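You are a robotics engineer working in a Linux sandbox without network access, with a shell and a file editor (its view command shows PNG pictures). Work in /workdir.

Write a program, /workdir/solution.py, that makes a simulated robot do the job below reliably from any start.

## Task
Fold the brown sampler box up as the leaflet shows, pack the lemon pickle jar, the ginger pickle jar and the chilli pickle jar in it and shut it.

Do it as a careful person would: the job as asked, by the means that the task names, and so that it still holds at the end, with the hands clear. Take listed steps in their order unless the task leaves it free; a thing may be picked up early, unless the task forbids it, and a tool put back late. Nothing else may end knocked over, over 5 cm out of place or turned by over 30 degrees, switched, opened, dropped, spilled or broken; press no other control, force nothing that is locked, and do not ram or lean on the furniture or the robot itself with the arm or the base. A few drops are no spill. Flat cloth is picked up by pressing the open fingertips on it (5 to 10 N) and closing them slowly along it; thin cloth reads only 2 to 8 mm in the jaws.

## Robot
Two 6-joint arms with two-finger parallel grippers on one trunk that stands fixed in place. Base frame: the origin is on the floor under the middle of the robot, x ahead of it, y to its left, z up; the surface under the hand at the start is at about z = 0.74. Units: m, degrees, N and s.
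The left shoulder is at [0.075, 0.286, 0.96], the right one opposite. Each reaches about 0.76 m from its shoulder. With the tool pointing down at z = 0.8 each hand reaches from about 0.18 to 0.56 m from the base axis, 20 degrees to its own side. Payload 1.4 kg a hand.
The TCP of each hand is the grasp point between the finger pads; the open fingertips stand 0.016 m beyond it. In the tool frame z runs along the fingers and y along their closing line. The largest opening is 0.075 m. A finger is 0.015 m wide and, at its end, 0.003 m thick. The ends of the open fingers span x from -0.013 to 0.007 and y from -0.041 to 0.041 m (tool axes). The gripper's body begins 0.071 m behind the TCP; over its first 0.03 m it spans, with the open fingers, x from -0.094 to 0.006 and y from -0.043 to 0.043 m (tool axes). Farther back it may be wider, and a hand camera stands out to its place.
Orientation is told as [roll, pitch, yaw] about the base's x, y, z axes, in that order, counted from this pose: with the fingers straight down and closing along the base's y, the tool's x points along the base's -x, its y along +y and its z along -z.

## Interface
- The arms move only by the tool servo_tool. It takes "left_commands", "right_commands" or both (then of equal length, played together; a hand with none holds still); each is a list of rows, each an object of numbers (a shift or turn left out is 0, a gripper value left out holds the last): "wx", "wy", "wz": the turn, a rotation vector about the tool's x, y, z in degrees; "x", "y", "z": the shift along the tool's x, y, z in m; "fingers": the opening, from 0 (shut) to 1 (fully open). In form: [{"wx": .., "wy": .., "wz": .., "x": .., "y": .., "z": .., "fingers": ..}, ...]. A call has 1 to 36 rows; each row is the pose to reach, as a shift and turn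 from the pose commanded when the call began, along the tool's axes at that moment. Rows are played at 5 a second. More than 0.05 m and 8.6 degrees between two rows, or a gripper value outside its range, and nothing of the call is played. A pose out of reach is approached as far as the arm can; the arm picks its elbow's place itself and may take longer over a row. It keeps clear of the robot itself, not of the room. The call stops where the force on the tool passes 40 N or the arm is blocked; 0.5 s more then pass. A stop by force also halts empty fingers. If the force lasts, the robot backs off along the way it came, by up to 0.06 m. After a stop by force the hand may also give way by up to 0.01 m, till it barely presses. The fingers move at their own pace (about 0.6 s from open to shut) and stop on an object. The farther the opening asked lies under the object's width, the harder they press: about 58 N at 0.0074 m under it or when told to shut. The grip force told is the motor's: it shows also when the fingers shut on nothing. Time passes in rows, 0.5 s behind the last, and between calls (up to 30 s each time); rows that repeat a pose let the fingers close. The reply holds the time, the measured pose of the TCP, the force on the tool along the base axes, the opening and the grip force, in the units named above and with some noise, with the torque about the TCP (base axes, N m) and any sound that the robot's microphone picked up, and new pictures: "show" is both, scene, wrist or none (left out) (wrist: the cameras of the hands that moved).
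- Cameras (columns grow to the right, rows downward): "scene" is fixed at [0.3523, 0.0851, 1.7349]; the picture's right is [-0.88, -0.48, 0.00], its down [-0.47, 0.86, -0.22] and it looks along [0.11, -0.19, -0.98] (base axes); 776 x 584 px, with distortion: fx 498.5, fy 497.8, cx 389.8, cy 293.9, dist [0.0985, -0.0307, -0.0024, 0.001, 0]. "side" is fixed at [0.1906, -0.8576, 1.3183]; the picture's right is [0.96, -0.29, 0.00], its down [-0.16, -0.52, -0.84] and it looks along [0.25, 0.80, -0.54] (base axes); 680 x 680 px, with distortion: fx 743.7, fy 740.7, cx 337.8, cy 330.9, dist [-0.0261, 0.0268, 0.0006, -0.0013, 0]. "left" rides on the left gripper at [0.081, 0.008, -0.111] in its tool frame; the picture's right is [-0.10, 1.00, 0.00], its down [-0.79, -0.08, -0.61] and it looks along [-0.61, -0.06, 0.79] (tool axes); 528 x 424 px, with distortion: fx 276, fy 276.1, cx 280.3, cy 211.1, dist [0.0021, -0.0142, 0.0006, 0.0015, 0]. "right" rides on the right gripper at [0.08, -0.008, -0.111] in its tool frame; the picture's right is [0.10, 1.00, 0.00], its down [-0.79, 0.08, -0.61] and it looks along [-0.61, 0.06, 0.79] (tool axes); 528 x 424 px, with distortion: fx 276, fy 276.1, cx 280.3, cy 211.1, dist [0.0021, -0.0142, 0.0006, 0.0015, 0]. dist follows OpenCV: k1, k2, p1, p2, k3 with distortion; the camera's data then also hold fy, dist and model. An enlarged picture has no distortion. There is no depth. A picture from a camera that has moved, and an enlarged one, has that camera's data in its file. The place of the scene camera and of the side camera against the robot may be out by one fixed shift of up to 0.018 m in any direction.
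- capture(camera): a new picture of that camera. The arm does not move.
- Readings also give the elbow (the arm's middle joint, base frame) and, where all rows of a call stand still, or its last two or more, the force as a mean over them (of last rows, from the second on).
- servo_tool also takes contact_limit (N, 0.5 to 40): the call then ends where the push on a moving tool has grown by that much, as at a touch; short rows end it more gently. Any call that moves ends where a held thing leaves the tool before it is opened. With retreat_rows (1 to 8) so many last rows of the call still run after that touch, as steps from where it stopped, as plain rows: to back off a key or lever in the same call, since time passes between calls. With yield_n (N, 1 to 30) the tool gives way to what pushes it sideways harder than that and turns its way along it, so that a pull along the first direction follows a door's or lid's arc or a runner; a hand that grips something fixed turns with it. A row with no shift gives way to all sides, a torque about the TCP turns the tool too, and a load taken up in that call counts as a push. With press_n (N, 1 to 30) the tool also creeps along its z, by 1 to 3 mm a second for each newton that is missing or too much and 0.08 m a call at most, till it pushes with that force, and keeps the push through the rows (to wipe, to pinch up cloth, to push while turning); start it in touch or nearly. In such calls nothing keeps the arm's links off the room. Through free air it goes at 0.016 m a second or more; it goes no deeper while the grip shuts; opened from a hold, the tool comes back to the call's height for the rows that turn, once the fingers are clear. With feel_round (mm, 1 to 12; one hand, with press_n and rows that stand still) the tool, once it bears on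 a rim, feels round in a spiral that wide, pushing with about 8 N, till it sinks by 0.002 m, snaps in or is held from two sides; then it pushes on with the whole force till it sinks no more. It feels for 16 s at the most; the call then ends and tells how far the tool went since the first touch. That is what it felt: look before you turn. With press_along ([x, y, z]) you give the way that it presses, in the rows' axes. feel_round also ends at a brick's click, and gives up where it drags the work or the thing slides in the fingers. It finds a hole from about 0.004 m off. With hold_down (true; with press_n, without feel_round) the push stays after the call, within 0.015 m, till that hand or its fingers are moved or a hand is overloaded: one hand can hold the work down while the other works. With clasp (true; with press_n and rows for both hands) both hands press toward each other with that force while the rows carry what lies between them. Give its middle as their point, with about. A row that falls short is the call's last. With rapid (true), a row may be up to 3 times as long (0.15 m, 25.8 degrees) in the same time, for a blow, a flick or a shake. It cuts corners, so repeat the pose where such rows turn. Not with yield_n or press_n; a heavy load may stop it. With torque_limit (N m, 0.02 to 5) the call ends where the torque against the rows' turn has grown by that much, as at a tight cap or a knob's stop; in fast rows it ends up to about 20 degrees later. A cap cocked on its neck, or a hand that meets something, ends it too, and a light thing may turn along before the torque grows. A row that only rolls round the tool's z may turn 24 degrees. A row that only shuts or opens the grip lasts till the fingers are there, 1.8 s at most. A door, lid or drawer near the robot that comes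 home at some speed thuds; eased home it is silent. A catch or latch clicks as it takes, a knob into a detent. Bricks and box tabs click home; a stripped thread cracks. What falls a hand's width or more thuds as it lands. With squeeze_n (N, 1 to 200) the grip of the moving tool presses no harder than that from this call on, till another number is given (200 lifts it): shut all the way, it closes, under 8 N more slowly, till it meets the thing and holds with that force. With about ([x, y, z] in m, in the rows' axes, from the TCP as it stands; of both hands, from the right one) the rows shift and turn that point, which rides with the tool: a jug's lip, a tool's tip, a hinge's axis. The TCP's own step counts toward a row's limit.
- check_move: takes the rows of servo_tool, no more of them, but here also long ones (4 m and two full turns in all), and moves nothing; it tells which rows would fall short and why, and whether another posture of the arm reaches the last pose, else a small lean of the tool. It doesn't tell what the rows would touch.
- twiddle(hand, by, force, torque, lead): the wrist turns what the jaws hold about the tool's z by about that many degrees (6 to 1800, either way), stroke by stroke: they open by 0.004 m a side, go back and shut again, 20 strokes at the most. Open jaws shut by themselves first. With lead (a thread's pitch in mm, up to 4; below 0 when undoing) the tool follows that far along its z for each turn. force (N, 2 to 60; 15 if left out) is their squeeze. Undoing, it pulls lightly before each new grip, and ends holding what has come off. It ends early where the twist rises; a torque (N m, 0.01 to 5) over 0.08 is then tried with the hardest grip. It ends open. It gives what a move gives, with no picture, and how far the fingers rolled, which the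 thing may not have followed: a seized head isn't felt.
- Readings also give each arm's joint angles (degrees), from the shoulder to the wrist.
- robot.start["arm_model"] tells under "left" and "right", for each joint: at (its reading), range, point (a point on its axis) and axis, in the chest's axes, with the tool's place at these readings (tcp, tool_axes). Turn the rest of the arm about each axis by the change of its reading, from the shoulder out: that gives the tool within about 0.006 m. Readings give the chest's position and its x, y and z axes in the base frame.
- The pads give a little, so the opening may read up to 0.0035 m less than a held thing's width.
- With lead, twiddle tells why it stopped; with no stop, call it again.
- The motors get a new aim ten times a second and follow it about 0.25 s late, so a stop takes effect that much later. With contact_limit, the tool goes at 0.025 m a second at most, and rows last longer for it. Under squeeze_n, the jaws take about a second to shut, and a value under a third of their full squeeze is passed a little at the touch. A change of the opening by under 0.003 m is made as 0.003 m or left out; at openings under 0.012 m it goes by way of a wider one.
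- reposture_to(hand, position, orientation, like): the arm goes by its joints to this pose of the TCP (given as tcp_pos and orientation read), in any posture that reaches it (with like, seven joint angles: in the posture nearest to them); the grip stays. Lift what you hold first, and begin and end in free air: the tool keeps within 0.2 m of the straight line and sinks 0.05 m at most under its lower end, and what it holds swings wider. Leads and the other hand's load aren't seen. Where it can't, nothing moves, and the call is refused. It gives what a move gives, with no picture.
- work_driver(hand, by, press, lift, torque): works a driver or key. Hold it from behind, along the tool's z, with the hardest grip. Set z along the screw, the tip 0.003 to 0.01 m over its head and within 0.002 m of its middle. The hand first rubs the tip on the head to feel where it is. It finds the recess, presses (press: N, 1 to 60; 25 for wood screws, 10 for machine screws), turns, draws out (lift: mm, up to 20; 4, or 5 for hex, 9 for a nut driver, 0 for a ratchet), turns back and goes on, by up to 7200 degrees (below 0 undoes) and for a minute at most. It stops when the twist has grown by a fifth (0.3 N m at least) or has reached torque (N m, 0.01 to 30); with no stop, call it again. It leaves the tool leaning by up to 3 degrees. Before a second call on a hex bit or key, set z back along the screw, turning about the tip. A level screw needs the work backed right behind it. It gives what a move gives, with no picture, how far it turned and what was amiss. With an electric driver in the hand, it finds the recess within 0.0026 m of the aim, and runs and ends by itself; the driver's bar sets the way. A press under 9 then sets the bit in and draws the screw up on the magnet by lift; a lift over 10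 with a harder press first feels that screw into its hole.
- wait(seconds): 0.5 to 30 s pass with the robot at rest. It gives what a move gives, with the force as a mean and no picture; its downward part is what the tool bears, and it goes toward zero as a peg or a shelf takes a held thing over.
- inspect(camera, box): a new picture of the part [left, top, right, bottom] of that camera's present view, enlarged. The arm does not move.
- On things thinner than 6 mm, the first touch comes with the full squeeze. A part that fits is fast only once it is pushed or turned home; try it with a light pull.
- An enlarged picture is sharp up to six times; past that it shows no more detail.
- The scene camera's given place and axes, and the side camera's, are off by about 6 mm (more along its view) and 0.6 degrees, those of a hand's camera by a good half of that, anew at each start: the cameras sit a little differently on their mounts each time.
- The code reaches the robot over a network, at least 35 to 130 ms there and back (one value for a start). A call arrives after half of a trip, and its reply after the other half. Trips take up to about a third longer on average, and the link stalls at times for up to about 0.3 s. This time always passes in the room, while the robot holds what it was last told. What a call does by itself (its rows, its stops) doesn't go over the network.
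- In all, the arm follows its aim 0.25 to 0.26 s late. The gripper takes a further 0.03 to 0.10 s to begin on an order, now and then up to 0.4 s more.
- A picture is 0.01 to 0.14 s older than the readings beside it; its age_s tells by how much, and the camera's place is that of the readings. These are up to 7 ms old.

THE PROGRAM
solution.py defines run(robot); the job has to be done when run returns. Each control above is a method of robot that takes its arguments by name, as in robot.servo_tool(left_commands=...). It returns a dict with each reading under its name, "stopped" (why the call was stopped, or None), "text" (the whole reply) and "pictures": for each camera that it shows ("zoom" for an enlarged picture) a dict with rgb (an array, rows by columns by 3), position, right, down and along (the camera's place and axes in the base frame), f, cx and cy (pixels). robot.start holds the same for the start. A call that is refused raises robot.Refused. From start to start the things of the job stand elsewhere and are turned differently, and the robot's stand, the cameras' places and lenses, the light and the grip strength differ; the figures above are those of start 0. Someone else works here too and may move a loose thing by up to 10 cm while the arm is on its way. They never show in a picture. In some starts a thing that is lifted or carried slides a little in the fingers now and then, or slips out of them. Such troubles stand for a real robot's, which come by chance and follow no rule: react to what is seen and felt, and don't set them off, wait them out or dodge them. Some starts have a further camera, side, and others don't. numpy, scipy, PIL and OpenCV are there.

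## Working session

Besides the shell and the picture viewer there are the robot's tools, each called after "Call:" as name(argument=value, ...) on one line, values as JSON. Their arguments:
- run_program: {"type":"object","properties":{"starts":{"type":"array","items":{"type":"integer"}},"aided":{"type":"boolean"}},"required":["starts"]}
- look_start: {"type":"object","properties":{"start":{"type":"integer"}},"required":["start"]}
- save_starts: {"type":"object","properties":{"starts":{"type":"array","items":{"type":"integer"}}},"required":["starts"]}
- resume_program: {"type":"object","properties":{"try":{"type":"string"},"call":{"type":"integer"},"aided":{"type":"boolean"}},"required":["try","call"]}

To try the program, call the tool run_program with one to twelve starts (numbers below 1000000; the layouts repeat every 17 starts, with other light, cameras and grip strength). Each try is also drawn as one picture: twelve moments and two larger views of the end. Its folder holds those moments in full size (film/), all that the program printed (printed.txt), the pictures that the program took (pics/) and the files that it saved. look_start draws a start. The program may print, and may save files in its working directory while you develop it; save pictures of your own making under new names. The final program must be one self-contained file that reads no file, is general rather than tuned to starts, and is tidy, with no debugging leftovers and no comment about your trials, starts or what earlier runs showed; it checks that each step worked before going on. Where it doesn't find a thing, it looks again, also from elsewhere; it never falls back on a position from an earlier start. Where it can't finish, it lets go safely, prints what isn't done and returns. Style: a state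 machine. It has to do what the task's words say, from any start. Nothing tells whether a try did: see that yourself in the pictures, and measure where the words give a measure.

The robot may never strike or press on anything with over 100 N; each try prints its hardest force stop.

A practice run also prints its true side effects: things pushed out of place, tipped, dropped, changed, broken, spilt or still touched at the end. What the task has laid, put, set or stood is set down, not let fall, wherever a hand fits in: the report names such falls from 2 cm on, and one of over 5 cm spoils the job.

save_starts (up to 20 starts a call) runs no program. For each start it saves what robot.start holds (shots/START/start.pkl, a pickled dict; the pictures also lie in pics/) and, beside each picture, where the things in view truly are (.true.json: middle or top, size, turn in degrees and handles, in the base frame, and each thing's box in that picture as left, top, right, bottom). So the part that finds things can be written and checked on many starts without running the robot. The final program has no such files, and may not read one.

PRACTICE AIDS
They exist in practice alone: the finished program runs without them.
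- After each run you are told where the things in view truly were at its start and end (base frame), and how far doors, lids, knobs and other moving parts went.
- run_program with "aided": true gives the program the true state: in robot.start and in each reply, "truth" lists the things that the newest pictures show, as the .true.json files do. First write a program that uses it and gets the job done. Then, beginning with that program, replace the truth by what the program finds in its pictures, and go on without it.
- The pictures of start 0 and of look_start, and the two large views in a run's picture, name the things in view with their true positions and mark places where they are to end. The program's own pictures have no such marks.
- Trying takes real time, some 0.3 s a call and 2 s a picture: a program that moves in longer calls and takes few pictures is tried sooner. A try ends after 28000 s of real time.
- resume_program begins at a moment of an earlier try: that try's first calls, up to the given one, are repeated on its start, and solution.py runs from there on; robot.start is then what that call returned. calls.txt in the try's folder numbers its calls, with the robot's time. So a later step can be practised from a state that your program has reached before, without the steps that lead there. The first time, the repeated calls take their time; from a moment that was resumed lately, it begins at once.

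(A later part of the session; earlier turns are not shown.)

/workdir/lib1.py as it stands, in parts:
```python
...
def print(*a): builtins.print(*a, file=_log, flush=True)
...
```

Call:
run_program(starts=[2,3,9,12], aided=true)

```text
start 2: the program ran to its end; ended at 110 s after 100 calls; force stops 0; side effects: none; picture: runs/074_start2/film.png
truly, at the start (base frame, m): brown sampler box middle [0.342, -0.08, 0.741], turned 158.0 degrees; lemon pickle jar middle [0.546, 0.018, 0.76], turned -157.0 degrees; brown sampler box inside top [0.342, -0.082, 0.743], turned 158.0 degrees; ginger pickle jar middle [0.542, 0.15, 0.76], turned 4.0 degrees; chilli pickle jar middle [0.601, -0.056, 0.76], turned 177.0 degrees; brown sampler box right front ear middle [0.285, 0.063, 0.741], turned to -0.0 degrees (shut 90.0, open 0.0); brown sampler box inner wall middle [0.404, 0.075, 0.741], turned to 0.0 degrees (shut 90.0, open 0.0); brown sampler box wall top middle [0.394, 0.049, 0.741], turned to -0.0 degrees (shut 90.0, open 0.0); brown sampler box front wall middle [0.383, 0.023, 0.741], turned to -0.0 degrees (shut 90.0, open 0.0); brown sampler box back wall middle [0.302, -0.184, 0.741], turned to -0.0 degrees (shut 90.0, open 0.0); brown sampler box right back ear middle [0.203, -0.145, 0.741], turned to 0.0 degrees (shut 90.0, open 0.0); brown sampler box right side middle [0.244, -0.042, 0.741], turned to 0.0 degrees (shut 90.0, open 0.0); brown sampler box left back ear middle [0.4, -0.222, 0.741], turned to 0.0 degrees (shut 90.0, open 0.0); brown sampler box left side middle [0.441, -0.119, 0.741], turned to 0.0 degrees (shut 90.0, open 0.0); brown sampler box lid middle [0.263, -0.283, 0.741], turned to 0.0 degrees (shut 90.0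, open 0.0); brown sampler box right lid wing middle [0.172, -0.25, 0.741], turned to 0.0 degrees (shut 90.0, open 0.0)
truly, at the end (base frame, m): brown sampler box middle [0.342, -0.08, 0.741], turned 158.0 degrees; lemon pickle jar middle [0.546, 0.018, 0.76], turned -157.0 degrees; brown sampler box inside top [0.342, -0.082, 0.743], turned 158.0 degrees; ginger pickle jar middle [0.542, 0.15, 0.76], turned 4.0 degrees; chilli pickle jar middle [0.601, -0.056, 0.76], turned 177.0 degrees; brown sampler box front wall middle [0.383, 0.023, 0.741], turned to -0.0 degrees (shut 90.0, open 0.0); brown sampler box wall top middle [0.394, 0.049, 0.741], turned to -0.0 degrees (shut 90.0, open 0.0); brown sampler box inner wall middle [0.404, 0.075, 0.741], turned to 0.0 degrees (shut 90.0, open 0.0); brown sampler box right front ear middle [0.285, 0.063, 0.741], turned to -0.0 degrees (shut 90.0, open 0.0); brown sampler box right side middle [0.244, -0.042, 0.741], turned to 0.0 degrees (shut 90.0, open 0.0); brown sampler box left front ear middle [0.482, -0.015, 0.741], turned to -0.0 degrees (shut 90.0, open 0.0); brown sampler box left side middle [0.441, -0.119, 0.741], turned to 0.0 degrees (shut 90.0, open 0.0); brown sampler box back wall middle [0.302, -0.184, 0.741], turned to -0.0 degrees (shut 90.0, open 0.0); brown sampler box right back ear middle [0.203, -0.145, 0.741], turned to 0.0 degrees (shut 90.0, open 0.0); brown sampler box left back ear middle [0.4, -0.222, 0.741], turned to 0.0 degrees (shut 90.0, open 0.0); brown sampler box lid flap middle [0.226, -0.377, 0.741], turned to 0.0 degrees (shut 90.0, open 0.0)
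truly, parts that move: brown sampler box right front ear turns from 90 (shut) to 0 (open) degrees: -0 at the start, -0 to -0 on the way, -0 at the end; brown sampler box inner wall turns from 90 (shut) to 0 (open) degrees: 0 at the start, 0 to 0 on the way, 0 at the end; brown sampler box wall top turns from 90 (shut) to 0 (open) degrees: -0 at the start, -0 to -0 on the way, -0 at the end; brown sampler box front wall turns from 90 (shut) to 0 (open) degrees: -0 at the start, -0 to -0 on the way, -0 at the end; brown sampler box back wall turns from 90 (shut) to 0 (open) degrees: -0 at the start, -0 to -0 on the way, -0 at the end; brown sampler box right back ear turns from 90 (shut) to 0 (open) degrees: 0 at the start, 0 to 0 on the way, 0 at the end; brown sampler box right side turns from 90 (shut) to 0 (open) degrees: 0 at the start, 0 to 0 on the way, 0 at the end; brown sampler box left back ear turns from 90 (shut) to 0 (open) degrees: 0 at the start, 0 to 0 on the way, 0 at the end

start 3: the program ran to its end; ended at 132 s after 100 calls; force stops 0; side effects: none; picture: runs/074_start3/film.png
truly, at the start (base frame, m): brown sampler box middle [0.433, -0.123, 0.741], turned 160.0 degrees; lemon pickle jar middle [0.723, 0.001, 0.76], turned 47.0 degrees; brown sampler box inside top [0.433, -0.124, 0.743], turned 160.0 degrees; ginger pickle jar middle [0.615, 0.078, 0.76], turned 175.0 degrees; chilli pickle jar middle [0.593, 0.179, 0.76], turned 28.0 degrees; brown sampler box right front ear middle [0.373, 0.019, 0.741], turned to -0.0 degrees (shut 90.0, open 0.0); brown sampler box right side middle [0.334, -0.086, 0.741], turned to 0.0 degrees (shut 90.0, open 0.0); brown sampler box right back ear middle [0.296, -0.19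, 0.741], turned to 0.0 degrees (shut 90.0, open 0.0); brown sampler box inner wall middle [0.491, 0.034, 0.741], turned to 0.0 degrees (shut 90.0, open 0.0); brown sampler box wall top middle [0.481, 0.008, 0.741], turned to -0.0 degrees (shut 90.0, open 0.0); brown sampler box front wall middle [0.472, -0.018, 0.741], turned to -0.0 degrees (shut 90.0, open 0.0); brown sampler box back wall middle [0.395, -0.227, 0.741], turned to -0.0 degrees (shut 90.0, open 0.0); brown sampler box right lid wing middle [0.267, -0.297, 0.741], turned to 0.0 degrees (shut 90.0, open 0.0); brown sampler box lid middle [0.359, -0.327, 0.741], turned to 0.0 degrees (shut 90.0, open 0.0); brown sampler box left back ear middle [0.495, -0.263, 0.741], turned to 0.0 degrees (shut 90.0, open 0.0); brown sampler box left side middle [0.533, -0.159, 0.741], turned to 0.0 degrees (shut 90.0, open 0.0)
truly, at the end (base frame, m): brown sampler box middle [0.433, -0.123, 0.741], turned 160.0 degrees; lemon pickle jar middle [0.723, 0.001, 0.76], turned 47.0 degrees; brown sampler box inside top [0.433, -0.124, 0.743], turned 160.0 degrees; ginger pickle jar middle [0.615, 0.078, 0.76], turned 175.0 degrees; chilli pickle jar middle [0.593, 0.179, 0.76], turned 28.0 degrees; brown sampler box right side middle [0.334, -0.086, 0.741], turned to 0.0 degrees (shut 90.0, open 0.0); brown sampler box right front ear middle [0.373, 0.019, 0.741], turned to -0.0 degrees (shut 90.0, open 0.0); brown sampler box front wall middle [0.472, -0.018, 0.741], turned to -0.0 degrees (shut 90.0, open 0.0); brown sampler box wall top middle [0.481, 0.008, 0.741], turned to -0.0 degrees (shut 90.0, open 0.0); brown sampler box inner wall middle [0.491, 0.034, 0.741], turned to 0.0 degrees (shut 90.0, open 0.0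); brown sampler box right back ear middle [0.296, -0.19, 0.741], turned to 0.0 degrees (shut 90.0, open 0.0); brown sampler box back wall middle [0.395, -0.227, 0.741], turned to -0.0 degrees (shut 90.0, open 0.0); brown sampler box left side middle [0.533, -0.159, 0.741], turned to 0.0 degrees (shut 90.0, open 0.0); brown sampler box left front ear middle [0.572, -0.054, 0.741], turned to -0.0 degrees (shut 90.0, open 0.0); brown sampler box left back ear middle [0.495, -0.263, 0.741], turned to 0.0 degrees (shut 90.0, open 0.0); brown sampler box lid middle [0.359, -0.327, 0.741], turned to 0.0 degrees (shut 90.0, open 0.0)
truly, parts that move: brown sampler box right front ear turns from 90 (shut) to 0 (open) degrees: -0 at the start, -0 to -0 on the way, -0 at the end; brown sampler box right side turns from 90 (shut) to 0 (open) degrees: 0 at the start, 0 to 0 on the way, 0 at the end; brown sampler box right back ear turns from 90 (shut) to 0 (open) degrees: 0 at the start, 0 to 0 on the way, 0 at the end; brown sampler box inner wall turns from 90 (shut) to 0 (open) degrees: 0 at the start, 0 to 0 on the way, 0 at the end; brown sampler box wall top turns from 90 (shut) to 0 (open) degrees: -0 at the start, -0 to -0 on the way, -0 at the end; brown sampler box front wall turns from 90 (shut) to 0 (open) degrees: -0 at the start, -0 to -0 on the way, -0 at the end; brown sampler box back wall turns from 90 (shut) to 0 (open) degrees: -0 at the start, -0 to -0 on the way, -0 at the end; brown sampler box right lid wing turns from 90 (shut) to 0 (open) degrees: 0 at the start, 0 to 0 on the way, 0 at the end

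start 9: the program ran to its end; ended at 124 s after 100 calls; force stops 0; side effects: none; picture: runs/074_start9/film.png
truly, at the start (base frame, m): brown sampler box middle [0.344, -0.137, 0.741], turned 161.0 degrees; lemon pickle jar middle [0.504, 0.153, 0.76], turned 147.0 degrees; brown sampler box inside top [0.344, -0.138, 0.743], turned 161.0 degrees; ginger pickle jar middle [0.608, -0.008, 0.76], turned 120.0 degrees; chilli pickle jar middle [0.573, 0.207, 0.76], turned 24.0 degrees; brown sampler box right side middle [0.244, -0.102, 0.741], turned to 0.0 degrees (shut 90.0, open 0.0); brown sampler box back wall middle [0.308, -0.242, 0.741], turned to -0.0 degrees (shut 90.0, open 0.0); brown sampler box front wall middle [0.381, -0.032, 0.741], turned to -0.0 degrees (shut 90.0, open 0.0); brown sampler box right back ear middle [0.208, -0.207, 0.741], turned to 0.0 degrees (shut 90.0, open 0.0); brown sampler box right front ear middle [0.281, 0.004, 0.741], turned to -0.0 degrees (shut 90.0, open 0.0); brown sampler box left side middle [0.445, -0.172, 0.741], turned to 0.0 degrees (shut 90.0, open 0.0); brown sampler box wall top middle [0.39, -0.005, 0.741], turned to -0.0 degrees (shut 90.0, open 0.0); brown sampler box inner wall middle [0.399, 0.021, 0.741], turned to 0.0 degrees (shut 90.0, open 0.0); brown sampler box left back ear middle [0.408, -0.276, 0.741], turned to 0.0 degrees (shut 90.0, open 0.0); brown sampler box left front ear middle [0.482, -0.065, 0.741], turned to -0.0 degrees (shut 90.0, open 0.0); brown sampler box lid middle [0.273, -0.342, 0.741], turned to 0.0 degrees (shut 90.0, open 0.0)
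truly, at the end (base frame, m): brown sampler box middle [0.344, -0.137, 0.741], turned 161.0 degrees; lemon pickle jar middle [0.504, 0.153, 0.76], turned 147.0 degrees; brown sampler box inside top [0.344, -0.138, 0.743], turned 161.0 degrees; ginger pickle jar middle [0.608, -0.008, 0.76], turned 120.0 degrees; chilli pickle jar middle [0.573, 0.207, 0.76], turned 24.0 degrees; brown sampler box front wall middle [0.381, -0.032, 0.741], turned to -0.0 degrees (shut 90.0, open 0.0); brown sampler box wall top middle [0.39, -0.005, 0.741], turned to -0.0 degrees (shut 90.0, open 0.0); brown sampler box inner wall middle [0.399, 0.021, 0.741], turned to 0.0 degrees (shut 90.0, open 0.0); brown sampler box right front ear middle [0.281, 0.004, 0.741], turned to -0.0 degrees (shut 90.0, open 0.0); brown sampler box right side middle [0.244, -0.102, 0.741], turned to 0.0 degrees (shut 90.0, open 0.0); brown sampler box left front ear middle [0.482, -0.065, 0.741], turned to -0.0 degrees (shut 90.0, open 0.0); brown sampler box left side middle [0.445, -0.172, 0.741], turned to 0.0 degrees (shut 90.0, open 0.0); brown sampler box back wall middle [0.308, -0.242, 0.741], turned to -0.0 degrees (shut 90.0, open 0.0); brown sampler box right back ear middle [0.208, -0.207, 0.741], turned to 0.0 degrees (shut 90.0, open 0.0); brown sampler box left back ear middle [0.408, -0.276, 0.741], turned to 0.0 degrees (shut 90.0, open 0.0); brown sampler box lid flap middle [0.24, -0.438, 0.741], turned to 0.0 degrees (shut 90.0, open 0.0)
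truly, parts that move: brown sampler box right side turns from 90 (shut) to 0 (open) degrees: 0 at the start, 0 to 0 on the way, 0 at the end; brown sampler box back wall turns from 90 (shut) to 0 (open) degrees: -0 at the start, -0 to -0 on the way, -0 at the end; brown sampler box front wall turns from 90 (shut) to 0 (open) degrees: -0 at the start, -0 to -0 on the way, -0 at the end; brown sampler box right back ear turns from 90 (shut) to 0 (open) degrees: 0 at the start, 0 to 0 on the way, 0 at the end; brown sampler box right front ear turns from 90 (shut) to 0 (open) degrees: -0 at the start, -0 to -0 on the way, -0 at the end; brown sampler box left side turns from 90 (shut) to 0 (open) degrees: 0 at the start, 0 to 0 on the way, 0 at the end; brown sampler box wall top turns from 90 (shut) to 0 (open) degrees: -0 at the start, -0 to -0 on the way, -0 at the end; brown sampler box inner wall turns from 90 (shut) to 0 (open) degrees: 0 at the start, 0 to 0 on the way, 0 at the end

start 12: the program ran to its end; ended at 102 s after 100 calls; force stops 0; side effects: none; picture: runs/074_start12/film.png
truly, at the start (base frame, m): brown sampler box middle [0.327, -0.128, 0.741], turned 125.0 degrees; lemon pickle jar middle [0.685, 0.043, 0.76], turned 141.0 degrees; brown sampler box inside top [0.326, -0.129, 0.743], turned 125.0 degrees; ginger pickle jar middle [0.528, 0.029, 0.76], turned 2.0 degrees; chilli pickle jar middle [0.493, 0.122, 0.76], turned 64.0 degrees; brown sampler box left side middle [0.388, -0.215, 0.741], turned to 0.0 degrees (shut 90.0, open 0.0); brown sampler box right front ear middle [0.359, 0.023, 0.741], turned to -0.0 degrees (shut 90.0, open 0.0); brown sampler box left back ear middle [0.297, -0.278, 0.741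], turned to 0.0 degrees (shut 90.0, open 0.0); brown sampler box back wall middle [0.236, -0.192, 0.741], turned to -0.0 degrees (shut 90.0, open 0.0); brown sampler box right side middle [0.266, -0.041, 0.741], turned to -0.0 degrees (shut 90.0, open 0.0); brown sampler box left front ear middle [0.48, -0.15, 0.741], turned to -0.0 degrees (shut 90.0, open 0.0); brown sampler box front wall middle [0.418, -0.064, 0.741], turned to -0.0 degrees (shut 90.0, open 0.0); brown sampler box wall top middle [0.441, -0.048, 0.741], turned to -0.0 degrees (shut 90.0, open 0.0); brown sampler box inner wall middle [0.464, -0.032, 0.741], turned to 0.0 degrees (shut 90.0, open 0.0); brown sampler box left lid wing middle [0.201, -0.333, 0.741], turned to 0.0 degrees (shut 90.0, open 0.0); brown sampler box right back ear middle [0.176, -0.104, 0.741], turned to 0.0 degrees (shut 90.0, open 0.0)
truly, at the end (base frame, m): brown sampler box middle [0.327, -0.128, 0.741], turned 125.0 degrees; lemon pickle jar middle [0.685, 0.043, 0.76], turned 141.0 degrees; brown sampler box inside top [0.326, -0.129, 0.743], turned 125.0 degrees; ginger pickle jar middle [0.528, 0.029, 0.76], turned 2.0 degrees; chilli pickle jar middle [0.493, 0.122, 0.76], turned 64.0 degrees; brown sampler box front wall middle [0.418, -0.064, 0.741], turned to -0.0 degrees (shut 90.0, open 0.0); brown sampler box wall top middle [0.441, -0.048, 0.741], turned to -0.0 degrees (shut 90.0, open 0.0); brown sampler box inner wall middle [0.464, -0.032, 0.741], turned to 0.0 degrees (shut 90.0, open 0.0); brown sampler box right front ear middle [0.359, 0.023, 0.741], turned to -0.0 degrees (shut 90.0, open 0.0); brown sampler box right side middle [0.266, -0.041, 0.741], turned to -0.0 degrees (shut 90.0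, open 0.0); brown sampler box left front ear middle [0.48, -0.15, 0.741], turned to -0.0 degrees (shut 90.0, open 0.0); brown sampler box left side middle [0.388, -0.215, 0.741], turned to 0.0 degrees (shut 90.0, open 0.0); brown sampler box left back ear middle [0.297, -0.278, 0.741], turned to 0.0 degrees (shut 90.0, open 0.0); brown sampler box back wall middle [0.236, -0.192, 0.741], turned to -0.0 degrees (shut 90.0, open 0.0); brown sampler box right back ear middle [0.176, -0.104, 0.741], turned to 0.0 degrees (shut 90.0, open 0.0); brown sampler box left lid wing middle [0.201, -0.333, 0.741], turned to 0.0 degrees (shut 90.0, open 0.0)
truly, parts that move: brown sampler box left side turns from 90 (shut) to 0 (open) degrees: 0 at the start, 0 to 0 on the way, 0 at the end; brown sampler box right front ear turns from 90 (shut) to 0 (open) degrees: -0 at the start, -0 to -0 on the way, -0 at the end; brown sampler box left back ear turns from 90 (shut) to 0 (open) degrees: 0 at the start, 0 to 0 on the way, 0 at the end; brown sampler box back wall turns from 90 (shut) to 0 (open) degrees: -0 at the start, -0 to -0 on the way, -0 at the end; brown sampler box right side turns from 90 (shut) to 0 (open) degrees: -0 at the start, -0 to -0 on the way, -0 at the end; brown sampler box left front ear turns from 90 (shut) to 0 (open) degrees: -0 at the start, -0 to -0 on the way, -0 at the end; brown sampler box front wall turns from 90 (shut) to 0 (open) degrees: -0 at the start, -0 to -0 on the way, -0 at the end; brown sampler box wall top turns from 90 (shut) to 0 (open) degrees: -0 at the start, -0 to -0 on the way, -0 at the end
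```

```bash
cd /workdir; for d in $(ls -d runs/* | tail -4); do echo $d; cat $d/log.txt | cut -c1-150 | head -5; tail -1 $d/calls.txt; stat -c '%y %n' $d/log.txt $d/data.pkl; done
```

```text
runs/074_start12
   ! the left forearm leant on something, up to 42 N | head pan, tilt: [-14.9, 61.5] | hardest press of base, trunk or arm so far: 31 N | stopped in r
   ! the left forearm leant on something, up to 6 N | head pan, tilt: [-14.9, 61.5] | hardest press of base, trunk or arm so far: 31 N
   ! the left forearm leant on something, up to 6 N | head pan, tilt: [-14.9, 61.5] | hardest press of base, trunk or arm so far: 31 N
   ! the left forearm leant on something, up to 6 N | head pan, tilt: [-14.9, 61.5] | hardest press of base, trunk or arm so far: 31 N
   ! the left forearm leant on something, up to 7 N | head pan, tilt: [-14.9, 61.5] | hardest press of base, trunk or arm so far: 31 N
100 102.0 s capture
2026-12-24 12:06:16.143456686 +0000 runs/074_start12/log.txt
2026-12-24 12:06:18.309241258 +0000 runs/074_start12/data.pkl
runs/074_start2
   ! the left forearm leant on something, up to 18 N | stopped in row 9 (left hand): the arm was blocked
100 109.7 s capture
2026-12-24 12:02:52.736432818 +0000 runs/074_start2/log.txt
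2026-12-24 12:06:16.037241360 +0000 runs/074_start2/data.pkl
runs/074_start3
fly margin 1 [17. 41. 55. 87. 61.  5.]
100 131.8 s capture
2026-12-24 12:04:36.253245841 +0000 runs/074_start3/log.txt
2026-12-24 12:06:43.881240109 +0000 runs/074_start3/data.pkl
runs/074_start9
   ! the left forearm leant on something, up to 18 N
   ! the left forearm leant on something, up to 8 N
   ! the left forearm leant on something, up to 7 N
   ! the left forearm leant on something, up to 7 N
   ! the left forearm leant on something, up to 7 N
100 124.0 s capture
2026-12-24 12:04:57.860535366 +0000 runs/074_start9/log.txt
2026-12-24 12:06:36.949240421 +0000 runs/074_start9/data.pkl
```

```bash
cd /workdir
cut -c1-250 runs/074_start12/log.txt | uniq -w 40 | head; wc -l runs/074_start*/log.txt
cat > t3.py <<'E'
import pickle,cv2,numpy as np
ims=[]
for i in (2,3,9,12):
    d,_=pickle.load(open(f'runs/074_start{i}/data.pkl','rb'))
    pick=[x for x in d if x[0]=='scene']+[d[1],d[6],d[30]]
    ims.append(np.hstack([cv2.resize(cv2.imdecode(x[1]['rgb'],1)[:,:,::-1],(470,370)) for x in pick]))
    print(i,{k:v for k,v in pick[0][1].items() if k!='rgb'})
cv2.imwrite('v/a.png',np.vstack(ims))
E
python3 t3.py | cut -c1-420
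```

```text
   ! the left forearm leant on something, up to 42 N | head pan, tilt: [-14.9, 61.5] | hardest press of base, trunk or arm so far: 31 N | stopped in row 15 (left hand): the arm was blocked (forearm on something outside)
fly margin -5 [ 18.  28.  74.  93.  83. -17.]
   ! right hand OOR: row 4 (row 4: joint 4 at its end (1 is at the shoulder); short by 0.022 m and 0.0 degrees) | the left forearm leant on something, up to 6 N | head pan, tilt: [-14.9, 61.5] | hardest press of base, trunk or arm so f
   ! the left forearm leant on something, up to 7 N | head pan, tilt: [-14.9, 61.5] | hardest press of base, trunk or arm so far: 31 N
   ! left hand OOR: row 4 (row 4: the arm would meet the other arm; short by 0.009 m and 9.0 degrees) | head pan, tilt: [-14.9, 61.5] | hardest press of base, trunk or arm so far: 31 N
   ! left hand OOR: row 3 (row 3: the arm would meet the other arm; short by 0.004 m and 2.0 degrees) | head pan, tilt: [-14.9, 61.5] | hardest press of base, trunk or arm so far: 31 N
   ! left hand OOR: row 1 (row 1: the arm would meet the other arm; short by 0.003 m and 8.0 degrees) | head pan, tilt: [-14.9, 61.5] | hardest press of base, trunk or arm so far: 31 N
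   ! head pan, tilt: [-14.9, 61.5] | hardest press of base, trunk or arm so far: 31 N
   ! left hand OOR: row 1 (row 1: the arm would meet the other arm; short by 0.029 m and 7.0 degrees) | head pan, tilt: [-14.9, 61.5] | hardest press of base, trunk or arm so far: 31 N
   ! head pan, tilt: [-14.9, 61.5] | hardest press of base, trunk or arm so far: 31 N
  51 runs/074_start12/log.txt
   1 runs/074_start2/log.txt
   1 runs/074_start3/log.txt
  28 runs/074_start9/log.txt
  81 total
2 {'position': array([ 0.6763, -0.1453,  1.7148]), 'right': array([0.1237, 0.9923, 0.    ]), 'down': array([ 0.924 , -0.1151, -0.3647]), 'along': array([-0.3619,  0.0451, -0.9311]), 'f': 617.4, 'cx': 389.8, 'cy': 293.9, 'fy': 616.5, 'dist': array([ 0.0985, -0.0307, -0.0024,  0.001 ,  0.    ]), 'model': 'radial', 'age_s': 0.051}
3 {'position': array([0.5023, 0.2648, 1.7397]), 'right': array([-0.9944, -0.1058,  0.    ]), 'down': array([-0.1012,  0.9506, -0.2934]), 'along': array([ 0.0311, -0.2918, -0.956 ]), 'f': 464.2, 'cx': 389.8, 'cy': 293.9, 'fy': 463.5, 'dist': array([ 0.0985, -0.0307, -0.0024,  0.001 ,  0.    ]), 'model': 'radial', 'age_s': 0.095}
9 {'position': array([0.1544, 0.1283, 1.7999]), 'right': array([-0.3328, -0.943 ,  0.    ]), 'down': array([-0.8956,  0.3161, -0.3131]), 'along': array([ 0.2952, -0.1042, -0.9497]), 'f': 647.7, 'cx': 389.8, 'cy': 293.9, 'fy': 646.8, 'dist': array([ 0.0985, -0.0307, -0.0024,  0.001 ,  0.    ]), 'model': 'radial', 'age_s': 0.044}
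12 {'position': array([ 0.0276, -0.0199,  1.4669]), 'right': array([-2.570e-01, -9.664e-01, -2.000e-04]), 'down': array([-0.8489,  0.2259, -0.4778]), 'along': array([ 0.4618, -0.1226, -0.8785]), 'f': 348.7, 'cx': 389.8, 'cy': 293.9, 'fy': 348.2, 'dist': array([ 0.0985, -0.0307, -0.0024,  0.001 ,  0.    ]), 'model': 'radial', 'age_s': 0.11}
```

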